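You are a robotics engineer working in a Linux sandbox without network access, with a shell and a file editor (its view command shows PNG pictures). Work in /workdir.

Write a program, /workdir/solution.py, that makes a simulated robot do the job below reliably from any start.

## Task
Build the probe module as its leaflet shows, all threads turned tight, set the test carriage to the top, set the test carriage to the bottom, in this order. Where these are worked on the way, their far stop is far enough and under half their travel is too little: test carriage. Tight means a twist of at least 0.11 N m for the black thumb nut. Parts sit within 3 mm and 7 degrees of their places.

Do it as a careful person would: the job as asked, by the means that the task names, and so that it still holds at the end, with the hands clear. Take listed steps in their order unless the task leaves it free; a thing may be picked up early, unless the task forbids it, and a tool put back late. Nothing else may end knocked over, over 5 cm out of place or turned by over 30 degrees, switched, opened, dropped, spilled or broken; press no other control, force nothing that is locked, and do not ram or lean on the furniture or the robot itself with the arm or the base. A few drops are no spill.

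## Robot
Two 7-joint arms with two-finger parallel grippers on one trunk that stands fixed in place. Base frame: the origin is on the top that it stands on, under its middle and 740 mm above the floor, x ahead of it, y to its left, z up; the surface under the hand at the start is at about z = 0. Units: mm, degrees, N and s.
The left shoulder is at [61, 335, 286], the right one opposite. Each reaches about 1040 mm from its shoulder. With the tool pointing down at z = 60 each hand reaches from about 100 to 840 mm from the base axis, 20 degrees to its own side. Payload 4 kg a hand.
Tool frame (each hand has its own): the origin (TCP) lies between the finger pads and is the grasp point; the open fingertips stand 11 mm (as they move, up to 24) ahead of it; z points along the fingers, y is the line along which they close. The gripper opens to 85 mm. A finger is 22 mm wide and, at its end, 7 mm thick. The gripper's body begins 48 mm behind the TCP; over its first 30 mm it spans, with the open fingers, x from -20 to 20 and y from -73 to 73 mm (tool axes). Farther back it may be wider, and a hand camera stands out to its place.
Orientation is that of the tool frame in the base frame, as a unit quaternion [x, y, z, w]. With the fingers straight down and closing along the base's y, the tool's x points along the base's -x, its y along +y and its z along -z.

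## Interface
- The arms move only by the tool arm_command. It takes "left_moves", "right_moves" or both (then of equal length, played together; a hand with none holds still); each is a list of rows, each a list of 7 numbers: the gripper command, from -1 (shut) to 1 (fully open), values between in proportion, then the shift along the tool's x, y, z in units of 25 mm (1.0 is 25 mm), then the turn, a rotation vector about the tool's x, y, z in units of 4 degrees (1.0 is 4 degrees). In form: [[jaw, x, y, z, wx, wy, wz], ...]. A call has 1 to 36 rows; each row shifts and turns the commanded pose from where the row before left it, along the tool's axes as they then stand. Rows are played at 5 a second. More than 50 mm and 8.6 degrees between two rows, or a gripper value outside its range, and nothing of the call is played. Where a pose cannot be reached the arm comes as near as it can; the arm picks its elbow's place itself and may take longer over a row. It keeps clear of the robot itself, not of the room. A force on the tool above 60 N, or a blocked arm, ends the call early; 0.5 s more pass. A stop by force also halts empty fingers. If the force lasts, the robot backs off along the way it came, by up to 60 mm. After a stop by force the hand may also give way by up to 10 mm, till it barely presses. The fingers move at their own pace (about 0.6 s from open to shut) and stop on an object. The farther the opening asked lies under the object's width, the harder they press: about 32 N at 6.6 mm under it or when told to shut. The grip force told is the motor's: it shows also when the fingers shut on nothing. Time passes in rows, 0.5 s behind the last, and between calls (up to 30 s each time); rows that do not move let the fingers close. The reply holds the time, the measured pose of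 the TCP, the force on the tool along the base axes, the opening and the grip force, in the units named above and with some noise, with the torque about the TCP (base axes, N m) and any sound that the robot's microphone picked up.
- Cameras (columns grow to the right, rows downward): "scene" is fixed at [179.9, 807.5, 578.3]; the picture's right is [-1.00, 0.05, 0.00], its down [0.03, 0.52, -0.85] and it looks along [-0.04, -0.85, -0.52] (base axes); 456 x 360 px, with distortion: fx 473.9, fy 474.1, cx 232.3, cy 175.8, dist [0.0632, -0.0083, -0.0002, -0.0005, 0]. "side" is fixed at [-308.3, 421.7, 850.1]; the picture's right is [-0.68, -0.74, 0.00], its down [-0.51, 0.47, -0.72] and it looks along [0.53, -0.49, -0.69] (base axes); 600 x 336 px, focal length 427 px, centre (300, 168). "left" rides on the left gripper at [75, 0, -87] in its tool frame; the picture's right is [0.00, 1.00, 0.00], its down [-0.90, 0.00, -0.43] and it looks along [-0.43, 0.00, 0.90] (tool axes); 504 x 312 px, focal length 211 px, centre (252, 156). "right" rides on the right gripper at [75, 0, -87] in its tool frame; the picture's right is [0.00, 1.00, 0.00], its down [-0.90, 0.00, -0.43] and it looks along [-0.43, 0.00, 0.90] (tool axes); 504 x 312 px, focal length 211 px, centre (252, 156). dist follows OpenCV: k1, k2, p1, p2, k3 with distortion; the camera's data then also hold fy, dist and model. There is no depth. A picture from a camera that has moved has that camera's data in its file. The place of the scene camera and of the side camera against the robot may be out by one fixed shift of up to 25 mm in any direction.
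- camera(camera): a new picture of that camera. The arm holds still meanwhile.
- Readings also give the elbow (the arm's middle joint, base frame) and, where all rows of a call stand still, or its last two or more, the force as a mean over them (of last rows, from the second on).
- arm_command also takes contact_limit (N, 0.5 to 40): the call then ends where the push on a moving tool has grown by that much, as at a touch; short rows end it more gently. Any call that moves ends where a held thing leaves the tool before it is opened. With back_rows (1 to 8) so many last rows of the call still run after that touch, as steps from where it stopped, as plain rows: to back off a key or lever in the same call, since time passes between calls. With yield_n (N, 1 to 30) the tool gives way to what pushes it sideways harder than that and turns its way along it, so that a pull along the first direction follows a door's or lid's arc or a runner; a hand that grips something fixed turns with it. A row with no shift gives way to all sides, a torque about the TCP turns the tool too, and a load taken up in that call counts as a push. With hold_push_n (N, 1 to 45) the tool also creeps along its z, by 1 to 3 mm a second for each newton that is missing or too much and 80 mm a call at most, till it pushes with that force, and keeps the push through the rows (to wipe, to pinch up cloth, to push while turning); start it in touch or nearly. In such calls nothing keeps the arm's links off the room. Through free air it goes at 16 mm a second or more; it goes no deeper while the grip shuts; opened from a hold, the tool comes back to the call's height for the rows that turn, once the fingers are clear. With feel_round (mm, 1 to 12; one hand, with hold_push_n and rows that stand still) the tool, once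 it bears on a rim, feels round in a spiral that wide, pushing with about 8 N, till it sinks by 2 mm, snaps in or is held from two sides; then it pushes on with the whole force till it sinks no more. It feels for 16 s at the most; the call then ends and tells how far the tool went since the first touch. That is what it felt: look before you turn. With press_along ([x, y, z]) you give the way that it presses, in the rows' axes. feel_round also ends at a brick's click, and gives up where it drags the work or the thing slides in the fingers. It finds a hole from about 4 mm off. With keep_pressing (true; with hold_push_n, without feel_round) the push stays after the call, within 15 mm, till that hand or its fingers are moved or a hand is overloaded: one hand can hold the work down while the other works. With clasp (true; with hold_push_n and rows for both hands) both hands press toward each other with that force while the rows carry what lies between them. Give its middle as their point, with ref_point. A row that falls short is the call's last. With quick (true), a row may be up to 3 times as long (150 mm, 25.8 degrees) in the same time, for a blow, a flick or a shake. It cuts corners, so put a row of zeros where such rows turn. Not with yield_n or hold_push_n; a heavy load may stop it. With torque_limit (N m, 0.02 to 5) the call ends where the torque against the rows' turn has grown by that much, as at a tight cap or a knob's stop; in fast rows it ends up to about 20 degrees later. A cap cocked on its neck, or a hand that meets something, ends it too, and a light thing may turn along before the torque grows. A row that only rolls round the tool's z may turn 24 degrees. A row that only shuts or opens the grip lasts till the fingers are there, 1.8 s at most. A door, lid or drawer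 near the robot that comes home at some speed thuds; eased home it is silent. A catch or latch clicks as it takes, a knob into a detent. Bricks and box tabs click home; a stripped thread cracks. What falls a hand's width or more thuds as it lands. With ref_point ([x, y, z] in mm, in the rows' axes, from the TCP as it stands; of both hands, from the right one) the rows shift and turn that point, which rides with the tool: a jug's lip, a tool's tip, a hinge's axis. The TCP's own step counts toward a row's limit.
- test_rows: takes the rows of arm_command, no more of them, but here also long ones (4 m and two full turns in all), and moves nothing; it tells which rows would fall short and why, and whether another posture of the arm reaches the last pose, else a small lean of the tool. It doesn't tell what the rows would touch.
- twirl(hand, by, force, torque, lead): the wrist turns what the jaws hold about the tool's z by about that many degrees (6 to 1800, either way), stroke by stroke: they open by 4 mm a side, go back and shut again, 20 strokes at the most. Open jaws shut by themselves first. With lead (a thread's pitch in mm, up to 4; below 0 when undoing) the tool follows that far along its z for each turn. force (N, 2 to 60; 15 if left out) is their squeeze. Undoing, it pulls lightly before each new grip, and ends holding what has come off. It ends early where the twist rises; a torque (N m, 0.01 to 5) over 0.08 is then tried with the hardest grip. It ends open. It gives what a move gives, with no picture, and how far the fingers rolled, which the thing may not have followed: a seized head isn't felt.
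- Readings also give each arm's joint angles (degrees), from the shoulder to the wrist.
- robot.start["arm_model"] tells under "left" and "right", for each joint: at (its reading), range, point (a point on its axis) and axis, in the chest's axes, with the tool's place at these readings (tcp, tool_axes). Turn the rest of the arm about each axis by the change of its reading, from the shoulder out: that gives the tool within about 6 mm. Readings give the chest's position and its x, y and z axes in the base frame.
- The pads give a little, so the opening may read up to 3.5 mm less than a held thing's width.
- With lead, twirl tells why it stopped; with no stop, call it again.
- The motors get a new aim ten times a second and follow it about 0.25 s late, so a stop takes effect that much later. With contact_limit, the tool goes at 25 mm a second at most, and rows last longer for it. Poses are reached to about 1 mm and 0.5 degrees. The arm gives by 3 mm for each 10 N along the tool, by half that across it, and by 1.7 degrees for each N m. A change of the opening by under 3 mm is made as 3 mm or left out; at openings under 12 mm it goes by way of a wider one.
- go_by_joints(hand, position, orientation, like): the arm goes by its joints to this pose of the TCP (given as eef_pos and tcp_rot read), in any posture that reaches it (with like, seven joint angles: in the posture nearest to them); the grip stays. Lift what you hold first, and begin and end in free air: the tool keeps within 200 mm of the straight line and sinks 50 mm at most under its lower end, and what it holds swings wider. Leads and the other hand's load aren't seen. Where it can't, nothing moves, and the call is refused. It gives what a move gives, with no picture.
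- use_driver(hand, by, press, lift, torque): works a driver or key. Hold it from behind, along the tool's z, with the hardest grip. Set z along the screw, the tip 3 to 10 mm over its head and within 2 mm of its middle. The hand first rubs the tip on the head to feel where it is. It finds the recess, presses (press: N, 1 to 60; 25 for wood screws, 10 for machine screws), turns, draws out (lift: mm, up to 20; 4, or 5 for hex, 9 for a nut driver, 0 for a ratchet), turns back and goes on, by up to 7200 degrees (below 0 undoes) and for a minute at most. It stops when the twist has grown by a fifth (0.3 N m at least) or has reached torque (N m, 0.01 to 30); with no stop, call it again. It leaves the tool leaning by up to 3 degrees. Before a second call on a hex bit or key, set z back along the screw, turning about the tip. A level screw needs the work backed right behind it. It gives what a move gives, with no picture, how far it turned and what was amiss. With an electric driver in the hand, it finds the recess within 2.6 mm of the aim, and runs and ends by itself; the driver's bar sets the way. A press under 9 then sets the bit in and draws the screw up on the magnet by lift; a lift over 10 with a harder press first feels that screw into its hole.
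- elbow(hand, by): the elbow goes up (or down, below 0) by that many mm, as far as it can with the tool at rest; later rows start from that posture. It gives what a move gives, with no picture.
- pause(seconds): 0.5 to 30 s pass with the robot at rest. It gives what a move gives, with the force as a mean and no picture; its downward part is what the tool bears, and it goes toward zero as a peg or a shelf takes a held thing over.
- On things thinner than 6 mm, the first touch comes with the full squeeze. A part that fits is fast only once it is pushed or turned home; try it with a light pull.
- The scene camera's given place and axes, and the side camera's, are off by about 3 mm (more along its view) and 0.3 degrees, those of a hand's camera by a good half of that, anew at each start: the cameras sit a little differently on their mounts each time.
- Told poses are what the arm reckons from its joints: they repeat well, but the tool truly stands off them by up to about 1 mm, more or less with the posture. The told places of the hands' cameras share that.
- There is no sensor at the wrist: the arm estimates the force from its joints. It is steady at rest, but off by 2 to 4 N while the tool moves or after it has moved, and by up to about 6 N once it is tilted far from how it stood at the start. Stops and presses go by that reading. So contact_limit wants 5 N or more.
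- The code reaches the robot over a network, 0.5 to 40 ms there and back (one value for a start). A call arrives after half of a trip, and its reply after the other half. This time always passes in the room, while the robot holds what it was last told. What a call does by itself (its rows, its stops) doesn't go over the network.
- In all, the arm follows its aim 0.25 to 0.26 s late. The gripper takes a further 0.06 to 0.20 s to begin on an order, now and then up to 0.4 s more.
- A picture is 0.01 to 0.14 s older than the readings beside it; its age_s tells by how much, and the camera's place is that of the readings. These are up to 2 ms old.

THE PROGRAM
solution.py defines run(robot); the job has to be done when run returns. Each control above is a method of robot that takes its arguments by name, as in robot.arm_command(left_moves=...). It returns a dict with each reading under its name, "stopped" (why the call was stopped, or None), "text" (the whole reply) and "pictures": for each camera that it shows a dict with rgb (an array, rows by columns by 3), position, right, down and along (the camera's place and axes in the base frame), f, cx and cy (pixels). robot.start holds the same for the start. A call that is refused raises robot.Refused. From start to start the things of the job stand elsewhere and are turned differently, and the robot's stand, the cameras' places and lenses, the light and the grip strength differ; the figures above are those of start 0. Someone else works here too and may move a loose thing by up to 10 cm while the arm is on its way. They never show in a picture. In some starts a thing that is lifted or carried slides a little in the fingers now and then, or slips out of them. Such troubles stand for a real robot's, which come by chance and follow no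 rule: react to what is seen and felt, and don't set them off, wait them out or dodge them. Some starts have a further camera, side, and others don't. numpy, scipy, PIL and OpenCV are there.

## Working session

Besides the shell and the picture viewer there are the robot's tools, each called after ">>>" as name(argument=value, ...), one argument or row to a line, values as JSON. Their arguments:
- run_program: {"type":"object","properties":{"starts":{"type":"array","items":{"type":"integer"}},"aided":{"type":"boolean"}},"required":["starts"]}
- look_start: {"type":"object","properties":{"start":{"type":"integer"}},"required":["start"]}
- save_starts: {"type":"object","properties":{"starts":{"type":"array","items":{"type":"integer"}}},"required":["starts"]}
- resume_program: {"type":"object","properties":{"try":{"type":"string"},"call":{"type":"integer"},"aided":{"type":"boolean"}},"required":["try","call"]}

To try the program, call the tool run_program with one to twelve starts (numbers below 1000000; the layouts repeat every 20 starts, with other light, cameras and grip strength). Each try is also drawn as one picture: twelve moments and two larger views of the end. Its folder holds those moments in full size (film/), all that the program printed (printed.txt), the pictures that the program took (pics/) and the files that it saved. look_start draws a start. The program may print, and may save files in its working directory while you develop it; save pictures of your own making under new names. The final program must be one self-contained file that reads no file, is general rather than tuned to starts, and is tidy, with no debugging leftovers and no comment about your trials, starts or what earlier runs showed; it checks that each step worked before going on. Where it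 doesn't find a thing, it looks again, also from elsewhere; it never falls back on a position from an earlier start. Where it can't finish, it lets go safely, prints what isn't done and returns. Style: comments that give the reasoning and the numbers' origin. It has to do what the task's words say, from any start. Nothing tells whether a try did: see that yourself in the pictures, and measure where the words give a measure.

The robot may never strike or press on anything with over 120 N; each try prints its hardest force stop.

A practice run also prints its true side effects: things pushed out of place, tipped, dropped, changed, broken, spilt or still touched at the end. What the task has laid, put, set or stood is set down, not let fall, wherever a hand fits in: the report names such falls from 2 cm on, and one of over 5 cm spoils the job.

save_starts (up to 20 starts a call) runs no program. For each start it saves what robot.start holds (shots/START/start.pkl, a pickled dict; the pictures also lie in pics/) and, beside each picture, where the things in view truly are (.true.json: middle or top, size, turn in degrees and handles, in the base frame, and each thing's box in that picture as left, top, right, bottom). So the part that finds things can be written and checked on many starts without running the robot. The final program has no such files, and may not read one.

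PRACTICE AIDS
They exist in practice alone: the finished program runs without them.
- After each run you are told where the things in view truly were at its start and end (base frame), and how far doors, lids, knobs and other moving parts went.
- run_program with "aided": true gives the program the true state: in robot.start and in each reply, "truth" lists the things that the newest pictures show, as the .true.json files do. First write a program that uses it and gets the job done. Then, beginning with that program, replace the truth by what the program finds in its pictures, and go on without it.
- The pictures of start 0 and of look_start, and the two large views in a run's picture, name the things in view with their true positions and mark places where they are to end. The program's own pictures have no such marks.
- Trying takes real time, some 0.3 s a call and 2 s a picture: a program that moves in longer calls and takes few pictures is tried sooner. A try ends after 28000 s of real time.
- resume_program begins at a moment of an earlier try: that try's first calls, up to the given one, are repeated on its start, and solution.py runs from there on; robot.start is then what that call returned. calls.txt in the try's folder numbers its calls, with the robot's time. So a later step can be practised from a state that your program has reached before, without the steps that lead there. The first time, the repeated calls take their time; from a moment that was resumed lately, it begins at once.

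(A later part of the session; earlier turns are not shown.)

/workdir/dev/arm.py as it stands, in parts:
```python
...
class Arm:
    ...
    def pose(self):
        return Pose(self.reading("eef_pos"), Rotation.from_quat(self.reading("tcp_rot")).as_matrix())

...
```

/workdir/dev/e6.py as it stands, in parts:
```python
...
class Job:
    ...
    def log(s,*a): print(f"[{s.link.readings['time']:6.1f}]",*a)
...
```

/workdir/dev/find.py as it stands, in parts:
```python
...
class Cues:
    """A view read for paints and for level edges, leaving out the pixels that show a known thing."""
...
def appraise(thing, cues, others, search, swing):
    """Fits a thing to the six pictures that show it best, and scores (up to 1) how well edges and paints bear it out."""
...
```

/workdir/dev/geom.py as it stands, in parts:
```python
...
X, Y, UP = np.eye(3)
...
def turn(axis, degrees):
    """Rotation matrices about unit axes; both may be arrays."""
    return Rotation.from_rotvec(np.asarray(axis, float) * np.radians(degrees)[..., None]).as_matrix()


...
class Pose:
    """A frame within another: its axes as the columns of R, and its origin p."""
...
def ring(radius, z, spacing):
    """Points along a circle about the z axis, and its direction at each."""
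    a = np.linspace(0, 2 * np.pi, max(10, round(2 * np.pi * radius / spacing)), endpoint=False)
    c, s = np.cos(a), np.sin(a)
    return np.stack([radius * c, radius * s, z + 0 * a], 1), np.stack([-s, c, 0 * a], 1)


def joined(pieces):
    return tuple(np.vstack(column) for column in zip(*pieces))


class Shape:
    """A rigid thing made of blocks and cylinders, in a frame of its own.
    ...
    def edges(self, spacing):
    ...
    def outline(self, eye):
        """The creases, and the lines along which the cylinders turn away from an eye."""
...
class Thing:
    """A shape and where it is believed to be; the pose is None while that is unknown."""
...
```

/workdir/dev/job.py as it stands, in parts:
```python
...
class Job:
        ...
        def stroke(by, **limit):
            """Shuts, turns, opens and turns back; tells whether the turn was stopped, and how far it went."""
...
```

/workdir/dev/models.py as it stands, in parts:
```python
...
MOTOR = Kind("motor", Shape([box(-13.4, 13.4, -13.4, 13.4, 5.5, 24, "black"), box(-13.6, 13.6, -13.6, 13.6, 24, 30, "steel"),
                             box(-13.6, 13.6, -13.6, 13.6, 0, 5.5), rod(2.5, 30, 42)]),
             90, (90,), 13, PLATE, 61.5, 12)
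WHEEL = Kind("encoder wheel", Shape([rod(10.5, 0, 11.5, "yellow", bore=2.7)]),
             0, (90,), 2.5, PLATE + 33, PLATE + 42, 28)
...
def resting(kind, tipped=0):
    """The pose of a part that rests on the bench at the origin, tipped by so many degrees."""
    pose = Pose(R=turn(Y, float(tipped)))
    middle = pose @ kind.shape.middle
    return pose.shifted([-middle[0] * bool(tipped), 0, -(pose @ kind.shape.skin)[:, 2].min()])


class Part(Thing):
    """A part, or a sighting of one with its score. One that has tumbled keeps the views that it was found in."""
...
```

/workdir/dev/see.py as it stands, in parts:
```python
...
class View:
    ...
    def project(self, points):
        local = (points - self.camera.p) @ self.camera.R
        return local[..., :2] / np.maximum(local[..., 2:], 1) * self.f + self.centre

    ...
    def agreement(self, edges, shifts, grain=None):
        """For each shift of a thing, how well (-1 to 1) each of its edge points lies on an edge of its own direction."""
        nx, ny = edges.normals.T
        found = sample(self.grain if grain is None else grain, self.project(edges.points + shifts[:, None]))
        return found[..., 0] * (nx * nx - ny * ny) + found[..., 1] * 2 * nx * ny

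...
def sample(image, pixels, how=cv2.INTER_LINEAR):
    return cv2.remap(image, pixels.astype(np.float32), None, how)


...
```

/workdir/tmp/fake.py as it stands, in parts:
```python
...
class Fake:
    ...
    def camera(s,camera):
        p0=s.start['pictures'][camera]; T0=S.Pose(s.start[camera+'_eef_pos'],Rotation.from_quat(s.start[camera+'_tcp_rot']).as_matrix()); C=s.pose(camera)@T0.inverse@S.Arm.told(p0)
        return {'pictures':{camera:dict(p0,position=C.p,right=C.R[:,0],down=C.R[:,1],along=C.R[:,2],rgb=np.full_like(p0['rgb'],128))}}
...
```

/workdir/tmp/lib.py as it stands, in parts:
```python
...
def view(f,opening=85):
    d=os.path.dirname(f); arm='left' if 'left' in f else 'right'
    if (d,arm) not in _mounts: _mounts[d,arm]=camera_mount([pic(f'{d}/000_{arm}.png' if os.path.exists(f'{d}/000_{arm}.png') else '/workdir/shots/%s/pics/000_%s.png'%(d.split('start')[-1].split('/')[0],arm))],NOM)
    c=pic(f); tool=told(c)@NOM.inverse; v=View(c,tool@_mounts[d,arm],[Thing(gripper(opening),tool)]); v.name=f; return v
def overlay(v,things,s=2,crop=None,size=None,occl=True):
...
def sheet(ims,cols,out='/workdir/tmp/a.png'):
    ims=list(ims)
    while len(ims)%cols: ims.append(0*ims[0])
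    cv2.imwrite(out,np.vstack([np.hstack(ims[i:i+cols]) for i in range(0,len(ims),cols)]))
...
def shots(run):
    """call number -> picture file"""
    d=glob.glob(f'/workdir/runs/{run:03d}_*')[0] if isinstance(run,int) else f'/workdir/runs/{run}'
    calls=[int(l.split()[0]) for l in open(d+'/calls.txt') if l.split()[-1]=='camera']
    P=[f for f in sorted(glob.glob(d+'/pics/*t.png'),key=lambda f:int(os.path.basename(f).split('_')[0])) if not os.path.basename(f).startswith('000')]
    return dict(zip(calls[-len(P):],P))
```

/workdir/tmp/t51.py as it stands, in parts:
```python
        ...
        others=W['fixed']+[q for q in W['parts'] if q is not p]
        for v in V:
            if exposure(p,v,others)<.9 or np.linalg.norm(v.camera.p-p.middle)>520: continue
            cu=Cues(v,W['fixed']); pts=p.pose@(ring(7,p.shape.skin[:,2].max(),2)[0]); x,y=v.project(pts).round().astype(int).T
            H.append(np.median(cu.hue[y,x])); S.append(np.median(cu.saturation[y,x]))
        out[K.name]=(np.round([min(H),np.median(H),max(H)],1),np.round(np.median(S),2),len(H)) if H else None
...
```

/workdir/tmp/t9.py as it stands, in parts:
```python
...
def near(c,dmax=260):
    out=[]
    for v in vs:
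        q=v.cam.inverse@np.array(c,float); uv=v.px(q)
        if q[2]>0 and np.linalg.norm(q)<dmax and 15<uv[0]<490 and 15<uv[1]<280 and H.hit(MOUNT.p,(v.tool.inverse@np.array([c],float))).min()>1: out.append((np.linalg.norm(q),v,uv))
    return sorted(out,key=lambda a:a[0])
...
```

View /workdir/tmp/a.png

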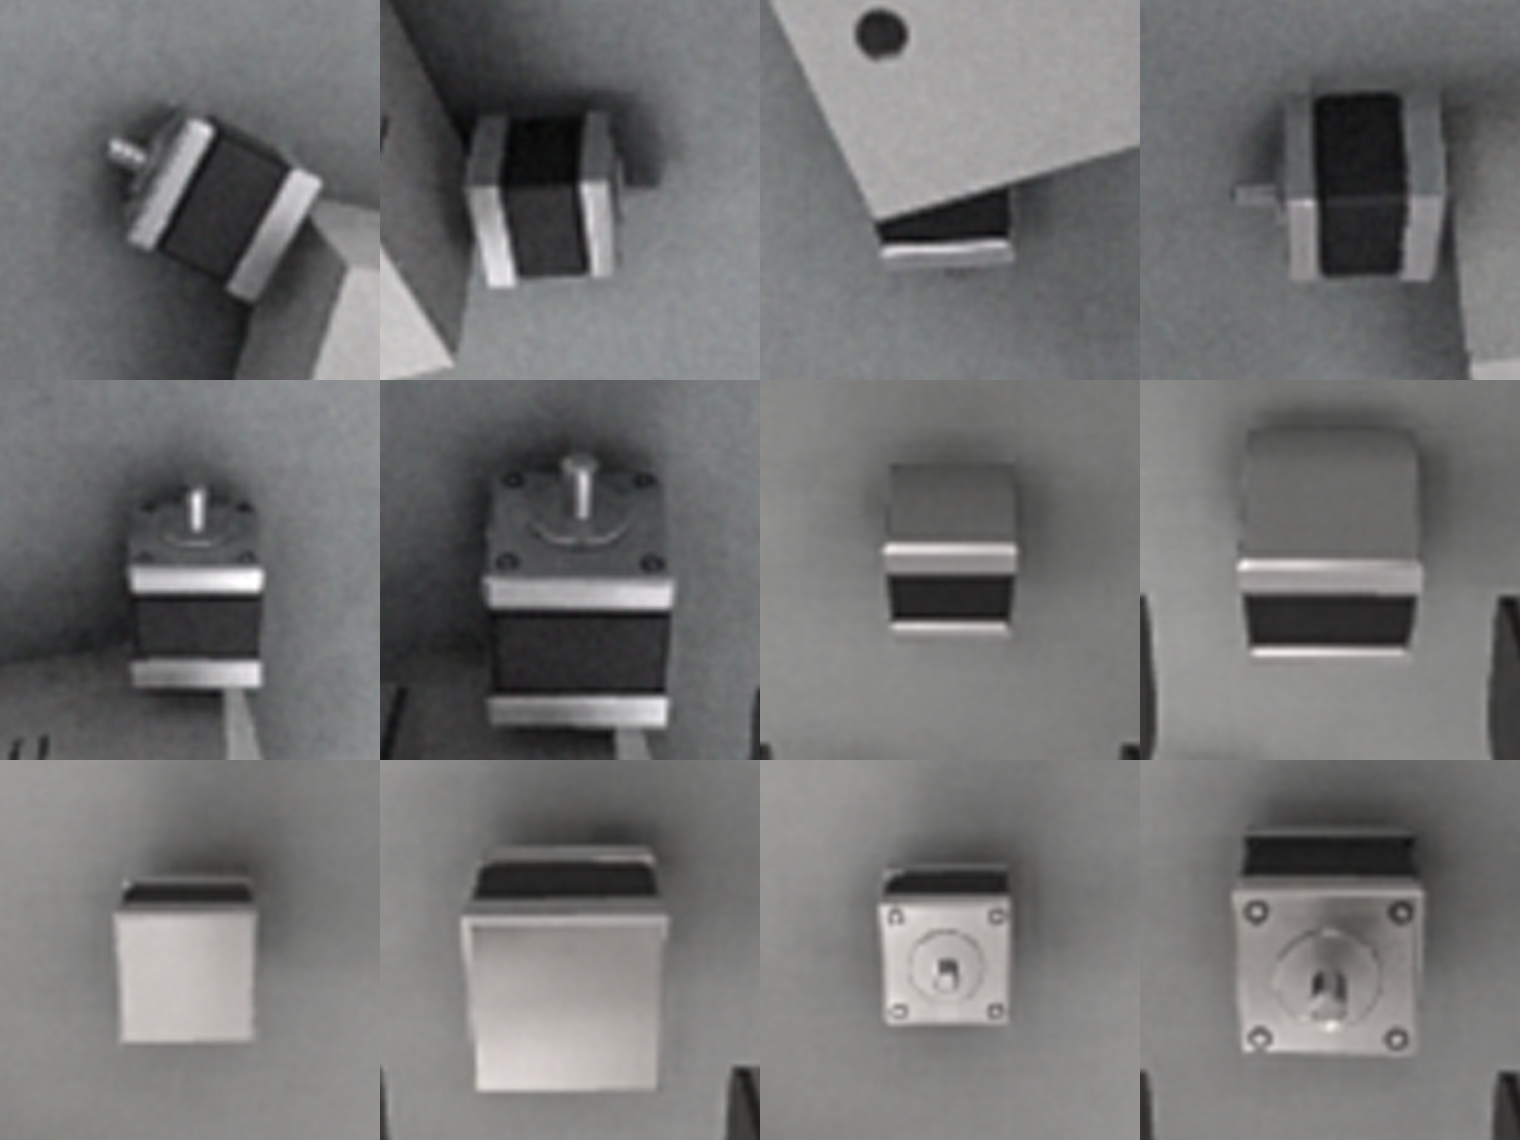

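```bash
cd /workdir && cat dev/geom.py | sed -n 1,250p; cat tmp/plans.py tmp/fake.py; ls runs/*/falls.pkl
```

```text
# ----------------------------------------------------------------------------- geometry

X, Y, UP = np.eye(3)
FINGERS_DOWN = np.diag([-1.0, 1.0, -1.0])


def unit(v):
    v = np.asarray(v, float)
    return v / np.maximum(np.linalg.norm(v, axis=-1, keepdims=True), 1e-9)


def turn(axis, degrees):
    """Rotation matrices about unit axes; both may be arrays."""
    return Rotation.from_rotvec(np.asarray(axis, float) * np.radians(degrees)[..., None]).as_matrix()


def pointing(yaw, pitch=0.0, roll=0.0):
    """The tool's axes. At yaw 0 the fingers close along y and the camera looks toward +x; pitch tips them that way."""
    return turn(UP, yaw) @ turn(Y, -pitch) @ turn(X, roll) @ FINGERS_DOWN


def wrap(degrees, period=360.0):
    return (degrees + period / 2) % period - period / 2


def angle(a, b):
    return float(np.degrees(np.arccos(np.clip(unit(a) @ unit(b), -1, 1))))


def bearing(v):
    return float(np.degrees(np.arctan2(v[1], v[0])))


def lattice(*ticks):
    return np.stack(np.meshgrid(*ticks, indexing="ij"), -1).reshape(-1, len(ticks)).astype(float)


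class Pose:
    """A frame within another: its axes as the columns of R, and its origin p."""

    def __init__(self, p=(0.0, 0.0, 0.0), R=np.eye(3)):
        self.p, self.R = np.array(p, float), np.array(R, float)

    def __matmul__(self, other):
        if isinstance(other, Pose):
            return Pose(self.R @ other.p + self.p, self.R @ other.R)
        return np.asarray(other, float) @ self.R.T + self.p

    @property
    def inverse(self):
        return Pose(-self.p @ self.R, self.R.T)

    @property
    def z(self):
        return self.R[:, 2]

    @property
    def yaw(self):
        """The heading of the y axis, which stays level when a hand is pitched or a part is laid on its side."""
        return float(np.degrees(np.arctan2(-self.R[0, 1], self.R[1, 1])))

    @property
    def tilt(self):
        return angle(self.z, UP)

    def shifted(self, by):
        return Pose(self.p + by, self.R)

    def turned(self, degrees):
        """Turned about its own z."""
        return Pose(self.p, self.R @ turn(UP, degrees))

    def way_to(self, other, shift, degrees):
        """The poses on the straight way to another, in even steps of at most this shift and turn."""
        twist = Rotation.from_matrix(self.R.T @ other.R).as_rotvec(degrees=True)
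        count = int(max(np.linalg.norm(other.p - self.p) / shift, np.linalg.norm(twist) / degrees)) + 1
        return [Pose(self.p + t * (other.p - self.p), self.R @ turn(twist, t)) for t in np.arange(1, count + 1) / count]


Solid = namedtuple("Solid", "centre half round bore paint axes")


def box(x0, x1, y0, y1, z0, z1, paint=None, well=None, axes=np.eye(3)):
    """A block; `well` is half the size (x, y) of an opening in its top."""
    low, high = np.array([x0, y0, z0], float), np.array([x1, y1, z1], float)
    return Solid(axes @ (low + high) / 2, np.abs(high - low) / 2, False, well, paint, axes)


def rod(radius, z0, z1, paint=None, at=(0.0, 0.0), bore=None, axes=np.eye(3)):
    """A cylinder along the z of `axes`; `bore` is the radius of a hole through it."""
    centre = axes @ np.array([at[0], at[1], (z0 + z1) / 2])
    return Solid(centre, np.array([radius, radius, abs(z1 - z0) / 2]), True, bore, paint, axes)


def stroke(a, b, spacing):
    """Points along a straight edge, and its direction at each."""
    a, b = np.array(a, float), np.array(b, float)
    count = max(2, round(np.linalg.norm(b - a) / spacing))
    return a + (np.arange(count)[:, None] + 0.5) / count * (b - a), np.tile(unit(b - a), (count, 1))


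def ring(radius, z, spacing):
    """Points along a circle about the z axis, and its direction at each."""
    a = np.linspace(0, 2 * np.pi, max(10, round(2 * np.pi * radius / spacing)), endpoint=False)
    c, s = np.cos(a), np.sin(a)
    return np.stack([radius * c, radius * s, z + 0 * a], 1), np.stack([-s, c, 0 * a], 1)


def joined(pieces):
    return tuple(np.vstack(column) for column in zip(*pieces))


class Shape:
    """A rigid thing made of blocks and cylinders, in a frame of its own.

    Its edges are sampled every `spacing` mm; `marks` are further edges on it, and `mesh` is the width of gaps in its walls.
    """

    def __init__(self, solids, spacing=1.5, marks=(), mesh=0.0):
        self.solids, self.spacing, self.mesh = solids, spacing, mesh
        self.centre = np.array([s.centre for s in solids])
        self.half = np.array([s.half for s in solids])
        self.axes = np.array([s.axes for s in solids])
        self.round = np.array([s.round for s in solids])
        self.creases = joined(self.edges(spacing) + list(marks))
        self.skin = joined(self.edges(max(spacing, 5)))[0]
        self.middle = (self.skin.min(0) + self.skin.max(0)) / 2
        self.extent = np.ptp(self.skin, axis=0) / 2 + 1
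        self.radius = np.linalg.norm(self.skin - self.middle, axis=1).max()

    @cached_property
    def kernels(self):
        """A few points within each painted solid."""
        points = []
        for s in self.solids:
            if s.paint:
                counts = np.clip(np.round(np.sqrt(s.half / 2)), 1, 6)
                points.append(s.centre + lattice(*[(2 * np.arange(n) + 1) / n - 1 for n in counts]) * s.half @ s.axes.T)
        return np.vstack(points)

    def paints(self, eye):
        """Those of these points at which an eye sees a paint, each with that paint."""
        first = [self.solids[i].paint for i in self.hit(eye, self.kernels).argmin(1)]
        return [(point, paint) for point, paint in zip(self.kernels, first) if paint]

    def edges(self, spacing):
        found = []
        for s in self.solids:
            x, y, z = s.half
            if s.round:
                pieces = [ring(r, h, spacing) for r in (x, s.bore) if r for h in {-z, z}]
            else:
                loops = [(x, y, -z), (x, y, z)] + ([(*s.bore, z)] if s.bore else [])
                around = [(1, 1), (-1, 1), (-1, -1), (1, -1)]
                pieces = [stroke((i * x, j * y, -z), (i * x, j * y, z), spacing) for i, j in around]
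                pieces += [stroke((i * a, j * b, h), (k * a, m * b, h), spacing)
                           for a, b, h in loops for (i, j), (k, m) in zip(around, around[1:] + around[:1])]
            found += [(p @ s.axes.T + s.centre, way @ s.axes.T) for p, way in pieces]
        return found

    def outline(self, eye):
        """The creases, and the lines along which the cylinders turn away from an eye."""
        pieces = [self.creases]
        for s in self.solids:
            if s.round and s.half[2] > 1:
                e = (eye - s.centre) @ s.axes
                grazing = np.arccos(min(1.0, s.half[0] / max(np.hypot(e[0], e[1]), 1e-6)))
                for a in np.arctan2(e[1], e[0]) + np.array([grazing, -grazing]):
                    x, y = s.half[0] * np.cos(a), s.half[0] * np.sin(a)
                    p, way = stroke((x, y, -s.half[2]), (x, y, s.half[2]), self.spacing)
                    pieces.append((p @ s.axes.T + s.centre, way @ s.axes.T))
        return joined(pieces)

    def hit(self, eye, points, grow=-0.1):
        """How far (0 at the eye, 1 at the point) each sight line runs till it meets each solid; inf for a miss."""
        o = np.einsum("mi,mij->mj", eye - self.centre, self.axes)
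        d = np.einsum("ni,mij->nmj", points - eye, self.axes, optimize=True) + 1e-9
        half = np.maximum(self.half + grow, 1e-3)
        a, b = (-half - o) / d, (half - o) / d
        enter, leave = np.minimum(a, b), np.maximum(a, b)
        if self.round.any():
            r = self.round
            dd = (d[:, r, :2] ** 2).sum(-1)
            od = (d[:, r, :2] * o[r, :2]).sum(-1)
            square = od ** 2 - dd * ((o[r, :2] ** 2).sum(-1) - half[r, 0] ** 2)
            root = np.sqrt(np.maximum(square, 0))
            enter[:, r, :2] = np.where(square > 0, (-od - root) / dd, np.inf)[..., None]
            leave[:, r, :2] = ((-od + root) / dd)[..., None]
        enter, leave = enter.max(-1), leave.min(-1)
        return np.where((enter < leave) & (enter > 0), enter, np.inf)

    def distance(self, points, enough=1e6):
        """From each point to the nearest solid, below zero inside one; no more than `enough` is told."""
        flat = points.reshape(-1, 3).T
        near = (np.abs(flat - self.middle[:, None]) < self.extent[:, None] + enough).all(0)
        local = self.axes.transpose(2, 0, 1).reshape(-1, 3) @ flat[:, near]
        x, y, z = np.abs(local.reshape(3, len(self.solids), -1) - np.einsum("mi,mij->jm", self.centre, self.axes)[..., None])
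        x[self.round], y[self.round] = np.sqrt(x[self.round] ** 2 + y[self.round] ** 2), -1e6
        x, y, z = (v - half[:, None] for v, half in zip((x, y, z), self.half.T))
        outside = np.sqrt(np.maximum(x, 0) ** 2 + np.maximum(y, 0) ** 2 + np.maximum(z, 0) ** 2)
        gap = np.full(len(near), float(enough))
        gap[near] = (outside + np.minimum(np.maximum(np.maximum(x, y), z), 0)).min(0, initial=enough)
        return gap.reshape(points.shape[:-1])


class Thing:
    """A shape and where it is believed to be; the pose is None while that is unknown."""

    def __init__(self, shape, pose=None):
        self.shape, self.pose = shape, pose

    @property
    def middle(self):
        return self.pose @ self.shape.middle

    @property
    def foot(self):
        """The height of its lowest point."""
        return (self.pose @ self.shape.skin)[:, 2].min()

    @property
    def aloft(self):
        """Whether it has come to rest on something tall."""
        return self.foot > 28

    @property
    def askew(self):
        return 2 < self.pose.tilt < 178

    def distance(self, points):
        return self.shape.distance(self.pose.inverse @ points)


def clearance(shape, poses, things, enough=16.0):
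    """The gap between a shape at each of some poses and the nearest thing; no more than `enough` is told."""
    if len(poses) > 40:
        return np.concatenate([clearance(shape, poses[i:i + 40], things, enough) for i in range(0, len(poses), 40)])
    p, R = np.array([pose.p for pose in poses]), np.array([pose.R for pose in poses])
    gap = np.full(len(p), enough)
    for thing in things:
        # In the shape's frame, the thing's middle tells whether it can be near at all.
        middles = ((thing.middle - p)[:, None] @ R)[:, 0]
        near = shape.distance(middles) < thing.shape.radius + enough
        if near.any():
            # Two solids come nearest on an edge of one or the other, so each one's edges are tried against the other.
            shift, spin = ((p[near] - thing.pose.p) @ thing.pose.R)[:, None], thing.pose.R.T @ R[near]
            mine = thing.shape.distance(shape.skin @ spin.transpose(0, 2, 1) + shift, enough).min(1)
            theirs = shape.distance((thing.shape.skin - shift) @ spin, enough).min(1)
            gap[near] = np.minimum(gap[near], np.minimum(mine, theirs))
    return gap
# plans for every part of every layout, with the module built as far as it is at that step
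import sys,time
args=sys.argv[1:]; sys.argv=sys.argv[:1]
from fake import *
from t15 import truth
np.set_printoptions(precision=1,suppress=True,linewidth=170)
S.note=lambda *a:None
NAMES={'brass guide bush':S.BUSH,'red probe plunger':S.PLUNGER,'blue coil spring':S.SPRING,'green sensor board':S.BOARD,'small square motor':S.MOTOR,'spacer tube':S.TUBE,'white module cover':S.COVER,'yellow encoder wheel':S.WHEEL,'black thumb nut':S.NUT}
def setup(n):
    F=Fake(n); job=S.Job(F); b=job.bench; T=truth(n); get=lambda k:[t for t in T if t['name']==k]
    c=get('test carriage')[0]['centre']; b.stand=S.Pose([round((c[0]-69.7)/5)*5,c[1]+2,0]); l=get('probe module leaflet')[0]
    b.carriage=S.Thing(S.CARRIAGE,b.stand)
    b.fixed+=[S.Thing(S.COLUMN,b.stand),S.Thing(S.WALLS,b.stand),S.Thing(S.LEAFLET,S.Pose([*l['centre'][:2],0],S.turn(S.UP,l['yaw']+90.))@S.Pose([-96.5,0,0]))]
    for k,K in NAMES.items():
        for t in get(k):
            p=S.Part(K,S.Pose([*t['centre'][:2],max(0,t['foot_top_z'][0]) if t.get('tilt',0)<5 and 'foot_top_z' in t else 0],S.turn(S.UP,t['yaw']+(90. if K in(S.COVER,S.BOARD) else 0.))),.8); p.t=t
            if t.get('tilt',0)>20: p.pose=S.Pose([*t['centre'][:2],0],S.turn(S.UP,0.))@S.resting(K,K.rests[0]); print('lying',n,t)
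            b.sightings.append(p)
    B=[p for p in b.sightings if p.kind is S.BOARD][0]
    h=[t for t in T if 'holder' in t['name'] or 'rack' in t['name'] or 'tray' in t['name']]
    H=B.pose
    if h and ((H@np.array([-44.,0,0]))[:2]-h[0]['centre'][:2])@((H@np.array([-44.,0,0]))[:2]-h[0]['centre'][:2])>900: H=B.pose=H.turned(180.)
    b.sightings.append(S.Part(S.HOLDER,H,.8))
    for a in job.arms:
        p,R=a.chain.forward(S.PARKED)[:2]; F.put(a.name,S.Pose(p[0],R[0]),S.PARKED.copy()); a.aim=S.Pose(p[0],R[0])
    job.link.readings=F.r
    return F,job,b
def show(plan,tipped): return f'{plan.arm.name} yaw {plan.route[-1].yaw:.0f} lean {180-plan.route[-1].tilt:.0f} open {plan.opening} cost {plan.cost:.1f} tipped {tipped}' if plan else 'NONE'
if __name__=='__main__':
  for n in map(int,args):
    F,job,b=setup(n)
    for kind,x in S.STEPS:
        part=b.best(kind)
        if not part: print(n,kind.name,'missing'); continue
        t=time.process_time(); plan,tipped=job.plan_pick(part,x); t=time.process_time()-t
        msg=show(plan,tipped)
        if not plan or tipped is not None or plan.cost>14 or t>6:
            if not plan:
                b.move_carriage(b.carriage.pose.shifted(65*S.UP)); t2=time.process_time(); msg+=' | raised: '+show(*job.plan_pick(part,x))+' %.0fs'%(time.process_time()-t2); b.move_carriage(b.stand)
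            print(n,kind.name,(b.stand.inverse@part.middle).round(),msg,'%.0fs'%t,flush=True)
        b.sightings.remove(part); part.pose=b.stand@S.Pose([x,0,kind.seat if kind is not S.NUT else S.NUT_TIGHT]); b.seated.append(part)
# kinematic stand-in for the robot: checks planning code without the simulator
import pickle,numpy as np,sys,time,copy
from scipy.spatial.transform import Rotation
sys.path.insert(0,'/workdir'); import solution as S
VERB=len(sys.argv)>1
class Fake:
    class Refused(Exception): pass
    def __init__(s,n):
        s.start=pickle.load(open(f'/workdir/shots/{n}/start.pkl','rb')); s.r=dict(s.start); s.width=None
        s.ch={a:S.Chain(s.start['arm_model'][a],np.array(s.start['chest position'])) for a in('left','right')}
    def pose(s,a): return S.Pose(s.r[a+'_eef_pos'],Rotation.from_quat(s.r[a+'_tcp_rot']).as_matrix())
    def put(s,a,P,q):
        s.r=dict(s.r); s.r[a+'_eef_pos']=P.p; s.r[a+'_tcp_rot']=Rotation.from_matrix(P.R).as_quat(); s.r[a+'_joint angles']=q
        rg=s.ch[a].range
        if ((q<rg[:,0])|(q>rg[:,1])).any(): print('  !!! joint limit',a,q.round())
    def arm_command(s,left_moves=None,right_moves=None,**k):
        for a,rows in(('left',left_moves),('right',right_moves)):
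            if rows is None: continue
            assert 1<=len(rows)<=36
            P=s.pose(a); q=np.array(s.r[a+'_joint angles'],float)
            for r in rows:
                r=np.array(r); assert np.linalg.norm(r[1:4])<=2 and -1<=r[0]<=1 and (np.linalg.norm(r[4:])<=2.15 or (abs(r[6])<=6 and not r[1:6].round(6).any())),r
                P=P@S.Pose(r[1:4]*25,S.turn(r[4:],4.)); q=s.ch[a].settle(q,P.p,P.R)[0][0]
            s.put(a,P,q); s.r[a+'_gripper_width']=max((r[0]+1)*42.5,(s.width or (lambda a:15))(a) if r[0]==-1 else 0); s.r['time']+=len(rows)*.2+.5
        return s.r
    def go_by_joints(s,hand,position,orientation,like):
        if VERB: print("   joints",hand,np.round(s.r[hand+"_joint angles"]),"->",np.round(like),np.round(position))
        dq=np.abs(np.array(like)-s.r[hand+'_joint angles']).max()
        s.put(hand,S.Pose(position,Rotation.from_quat(orientation).as_matrix()),np.array(like)); s.r['time']+=dq/20+1; return s.r
    def pause(s,seconds): return s.r
    def camera(s,camera):
        p0=s.start['pictures'][camera]; T0=S.Pose(s.start[camera+'_eef_pos'],Rotation.from_quat(s.start[camera+'_tcp_rot']).as_matrix()); C=s.pose(camera)@T0.inverse@S.Arm.told(p0)
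        return {'pictures':{camera:dict(p0,position=C.p,right=C.R[:,0],down=C.R[:,1],along=C.R[:,2],rgb=np.full_like(p0['rgb'],128))}}
if __name__=='__main__':
    S.refine=lambda t,*a,**k:(t.pose,1.)
    t=time.time(); S.run(Fake(int(__import__("os").environ.get("N",0)))); print(time.time()-t)
runs/035_start24/falls.pkl
runs/035_start26/falls.pkl
runs/035_start27/falls.pkl
runs/035_start28/falls.pkl
runs/036_start24/falls.pkl
runs/036_start26/falls.pkl
```

```bash
cd /workdir && export OMP_NUM_THREADS=1 && cat > tmp/t91.py <<'E'
from lib import *
def evidence(th,views):
    return [round(float((v.agreement(e,np.zeros((1,3)))[0]-.15).sum())) if len((e:=v.outline(th)).points) else 0 for v in views]
def spokes(r0,r1,z,n): return joined([stroke(turn(UP,a)@[r0,0,z],turn(UP,a)@[r1,0,z],1.5) for a in np.arange(n)*360/n])
MM=Shape(MOTOR.shape.solids,marks=[ring(7.5,30,1.5)]+[(ring(1.7,30,1.5)[0]+[x,y,0],ring(1.7,30,1.5)[1]) for x in(-10.3,10.3) for y in(-10.3,10.3)])
S=shots('036_start24')
for ks,at,yaw,tilt in [((97,101,105,110,114,116),(302,-89),-86,90),((139,141),(185,83),-90,90),((165,167),(184,215),0,180),((293,295,79,81),(184,215),0,0)]:
    V=[view(S[k],41) for k in ks]
    p=Part(MOTOR,Pose([*at,0],turn(UP,float(yaw)))@resting(MOTOR,tilt)); appraise(p,[Cues(v,[]) for v in V],[],3,5)
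    for sh in (MOTOR.shape,MM):
        print(ks,evidence(Thing(sh,p.pose),V),evidence(Thing(sh,p.pose@Pose(2*sh.centre[0],turn(X,180.))),V))
# wheel
import re
WW=Shape(WHEEL.shape.solids,marks=[spokes(6.5,9.5,11.5,17)])
for run in sorted(glob.glob('/workdir/runs/03[0-4]_*')):
    L=open(run+'/log.txt').read(); S=shots(os.path.basename(run))
    m=re.findall(r'#(\d+)\] PLAN encoder wheel \[([^\]]*)\]',L)
    if len(m)<2: continue
    k=int(m[1][0]); at=np.array(m[1][1].split(),float); ks=[q for q in sorted(S) if q>=k][:2]
    V=[view(S[q],35) for q in ks]; p=Part(WHEEL,Pose([*at[:2],at[2]-5.75])); s=appraise(p,[Cues(v,[]) for v in V],[],3,0)
    print(run[-12:],ks,round(s,2),evidence(Thing(WW,p.pose),V),evidence(Thing(WW,p.pose@Pose(2*WW.centre[0],turn(X,180.))),V))
E
cd tmp && python t91.py
```

```text
(97, 101, 105, 110, 114, 116) [106, 174, 26, 151, 102, 116] [95, 174, 23, 163, 92, 113]
(97, 101, 105, 110, 114, 116) [118, 200, 26, 156, 108, 131] [95, 174, 13, 163, 92, 113]
(139, 141) [110, 80] [99, 74]
(139, 141) [110, 80] [94, 68]
(165, 167) [103, 113] [100, 100]
(165, 167) [103, 113] [100, 92]
(293, 295, 79, 81) [113, 108, 0, 0] [98, 103, 0, 0]
(293, 295, 79, 81) [127, 129, 0, 0] [98, 103, 0, 0]
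/030_start57 [206, 213] 0.19 [28, -17] [41, -16]
```

```bash
cd /workdir && export OMP_NUM_THREADS=1 && grep -h -A1 "PLAN encoder" runs/03[0-4]_*/log.txt | cut -c1-150 | head -12; ls -d runs/0[23]*; cat > tmp/t92.py <<'E'
from lib import *
import re
def evidence(th,views):
    return [round(float((v.agreement(e,np.zeros((1,3)))[0]-.15).sum())) if len((e:=v.outline(th)).points) else 0 for v in views]
def spokes(r0,r1,z,n): return joined([stroke(turn(UP,a)@[r0,0,z],turn(UP,a)@[r1,0,z],1.5) for a in np.arange(n)*360/n])
M=spokes(6.5,9.5,11.5,17); WW=Shape(WHEEL.shape.solids,marks=[M]); ims=[]
for run in sorted(glob.glob('/workdir/runs/02[6-9]_*')+glob.glob('/workdir/runs/03[0-4]_*')):
    if not os.path.exists(run+'/log.txt'): continue
    L=open(run+'/log.txt').read()
    m=re.search(r'#(\d+)\] PLAN encoder wheel[^\n]*\n(?:[^\n]*seen[^\n]*\n)*[^\n]*#(\d+)\]\s+near[^\n]*\] \[([^\]]*)\] 0\.0',L)
    if not m: continue
    try:
        S=shots(os.path.basename(run)); ks=[int(m[1]),int(m[2])]; at=np.array(m[3].split(),float)
        V=[view(S[q],35) for q in ks]
    except Exception as e: print(run,e); continue
    p=Part(WHEEL,Pose([*at[:2],at[2]-5.75])); s=appraise(p,[Cues(v,[]) for v in V],[],3,0)
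    print(run[-12:],ks,round(s,2),evidence(Thing(WW,p.pose),V),evidence(Thing(WW,p.pose@Pose(2*WW.centre[0],turn(X,180.))),V),[v.agreement(v.edges(p.pose@M[0],M[1]),np.zeros((1,3))).mean().round(2) for v in V])
    ims+=[overlay(v,[],crop=p,size=180) for v in V]
sheet(ims,8)
E
cd tmp && python t92.py
```

```text
[ 342.3   61 #200] PLAN encoder wheel [391.8  56.9   5.7] 0 0 0.46 none [([390.0, 54.0, 6.0], 0, -59.0, None)]
[ 342.3   61 #200] INSPECT [392.  57.   6.] left -90 40 3.8
--
[ 352.9   64 #206] PLAN encoder wheel [391.6  53.    5.7] 0 0 0.53 none [([390.0, 54.0, 6.0], 0, -59.0, None)]
[ 352.9   65 #206] CARRIAGE (65.0,) left 90 10 [ 84.  -67.7  66.2] 32 4.6 [48. 40.  0. 74.  7. 73. 39.]
--
[ 384.7   67 #232] PLAN encoder wheel [390.8  55.6   5.7] 0 0 0.73 left yaw 90 lean 55 open 35 cost 18.6 tipped 0 [-57.  72. -66. 125.  18.  22.  84.]
[ 404.4   71 #241]      seen encoder wheel [390.4  56.3   5.7] 0 0 0.75 0.73 True
--
[ 404.4   73 #241] PLAN encoder wheel [390.4  56.3   5.7] 0 0 0.75 left yaw 90 lean 55 open 35 cost 15.3 tipped 0 [-57.  72. -66. 125.  18.  22.  84.]
[ 407.4   73 #243]   near 0.73 [0.07 0.18] [0.71] [390.4  55.9   5.7] 0.0 0.0 [([390.0, 54.0, 6.0], 0, -59.0, None)]
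--
runs/020_start0
runs/021_start0
runs/021_start10
runs/022_start0
runs/022_start10
runs/023_start0
runs/023_start10
runs/024_start0
runs/024_start10
runs/025_start0
runs/025_start12
runs/026_start21
runs/026_start23
runs/027_start23
runs/027_start41
runs/028_start25
runs/028_start33
runs/029_start37
runs/029_start45
runs/030_start42
runs/030_start57
runs/031_start42
runs/031_start43
runs/031_start44
runs/031_start46
runs/031_start47
runs/031_start48
runs/031_start49
runs/031_start50
runs/031_start51
runs/031_start52
runs/031_start53
runs/031_start54
runs/032_start42
runs/032_start43
runs/032_start51
runs/032_start53
runs/033_start43
runs/034_start42
runs/035_start24
runs/035_start26
runs/035_start27
runs/035_start28
runs/036_start24
runs/036_start26
/027_start23 [221, 223] 0.85 [41, 62] [67, 65] [np.float64(-0.61), np.float64(0.07)]
/027_start41 [240, 242] 0.68 [40, 64] [49, 51] [np.float64(-0.11), np.float64(0.55)]
/028_start25 [279, 281] 0.7 [41, 54] [61, 56] [np.float64(-0.44), np.float64(0.1)]
/028_start33 [298, 300] 0.76 [28, 50] [42, 44] [np.float64(-0.26), np.float64(0.31)]
/029_start37 [214, 216] 0.48 [31, 46] [51, 47] [np.float64(-0.44), np.float64(0.11)]
/029_start45 [227, 229] 0.72 [32, 43] [57, 60] [np.float64(-0.59), np.float64(-0.35)]
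/030_start57 [241, 243] 0.72 [41, 61] [56, 52] [np.float64(-0.27), np.float64(0.43)]
```

View /workdir/tmp/a.png

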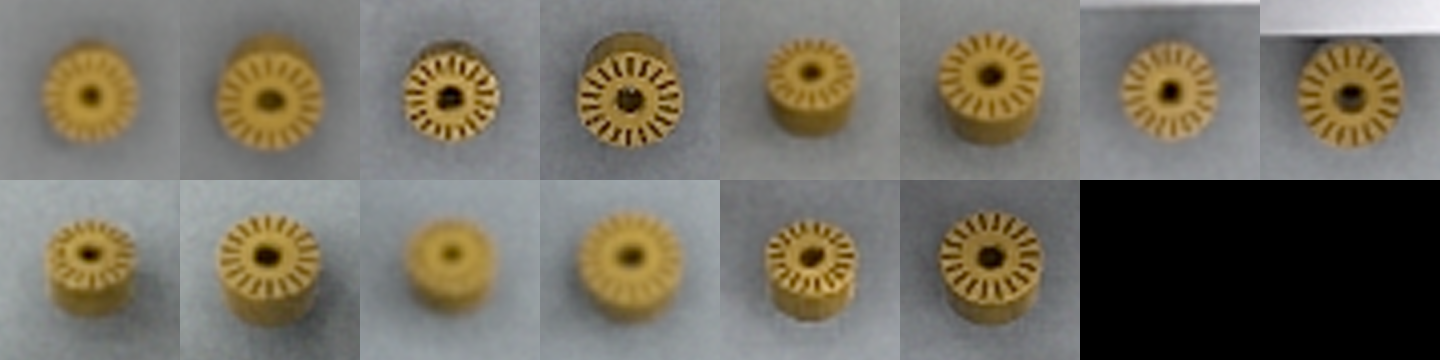

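```bash
cd /workdir && export OMP_NUM_THREADS=1 && cd tmp && python - <<'E'
s=open('t92.py').read()
s=s.replace("    print(run[-12:],ks,round(s,2),evid","    for v in V:\n        for r in (5,8.3):\n            a=np.arange(160)*2*np.pi/160; P=p.pose@np.stack([r*np.cos(a),r*np.sin(a),11.5+0*a],1); g=sample(v.rgb,v.project(P)[None],cv2.INTER_CUBIC)[0][:,:2].mean(1); F=np.abs(np.fft.rfft(g/g.mean()))/80; print(run[-9:],r,round(np.linalg.norm(v.camera.p-p.middle)),(1000*F[14:27]).round().astype(int))\n    if 0: print(run[-12:],ks,round(s,2),evid")
open('t93.py','w').write(s)
E
python t93.py
```

```text
7_start23 5 238 [1 1 0 1 1 1 0 1 1 1 0 1 0]
7_start23 8.3 238 [ 5  4  7 12 49  7  2  2  2  1  3  4  2]
7_start23 5 173 [1 2 1 3 3 0 1 1 0 0 1 0 0]
7_start23 8.3 173 [  6   4  15  57 115  48  17   7   2   2   4   4   2]
7_start41 5 240 [ 9 12  7  8 14  9  0  4  2  3  3  1  0]
7_start41 8.3 240 [ 24  36  38 135 446  96  61   2   6  36  48  20  20]
7_start41 5 175 [25  8  4  7  4  4  1  5  3  6  3  4  1]
7_start41 8.3 175 [  7   9  28  65 542 104  36   6  43  49  18  18  44]
8_start25 5 242 [10 10  6  3  2  2  1  0  1  1  1  0  0]
8_start25 8.3 242 [15 23 42 54 50 33 20 12  6  4  6  6  2]
8_start25 5 179 [0 4 3 6 4 2 1 1 1 1 1 2 0]
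8_start25 8.3 179 [  9   8  34  97 174  82  24  23   8   6   3   6   5]
8_start33 5 243 [1 2 2 3 4 3 1 1 1 2 1 1 0]
8_start33 8.3 243 [  9   6  21  56 163  47  10   2   8  13   9  17  15]
8_start33 5 178 [1 5 5 7 4 0 1 2 2 1 2 1 1]
8_start33 8.3 178 [ 14  11  10 102 263 123  20   6  15  15   4   6  27]
9_start37 5 245 [6 6 5 6 2 1 1 1 1 1 2 0 0]
9_start37 8.3 245 [18 29 54 67 58 40 29 17  5 14  6 12  9]
9_start37 5 181 [3 2 3 3 1 3 4 1 2 1 3 0 1]
9_start37 8.3 181 [  5  13  28  79 232  84  28  21  11   6   3   5   8]
9_start45 5 244 [1 0 1 1 1 0 0 0 0 0 0 0 0]
9_start45 8.3 244 [1 3 4 3 4 2 2 1 1 0 1 1 1]
9_start45 5 179 [2 2 2 1 2 1 0 1 1 0 0 1 0]
9_start45 8.3 179 [ 5  5 15 21 42 13  4  2  2  1  2  2  2]
0_start57 5 243 [19  7  2  9 11  5  3  2  4  4  0  1  0]
0_start57 8.3 243 [ 17  32  21  73 365  37  30  45  13  33   9  44  14]
0_start57 5 180 [16 16 18 25 17  6  7  7  4  4  4  4  4]
0_start57 8.3 180 [ 19  42  83 219 334 214  53  31  24  22  17   5  21]
```

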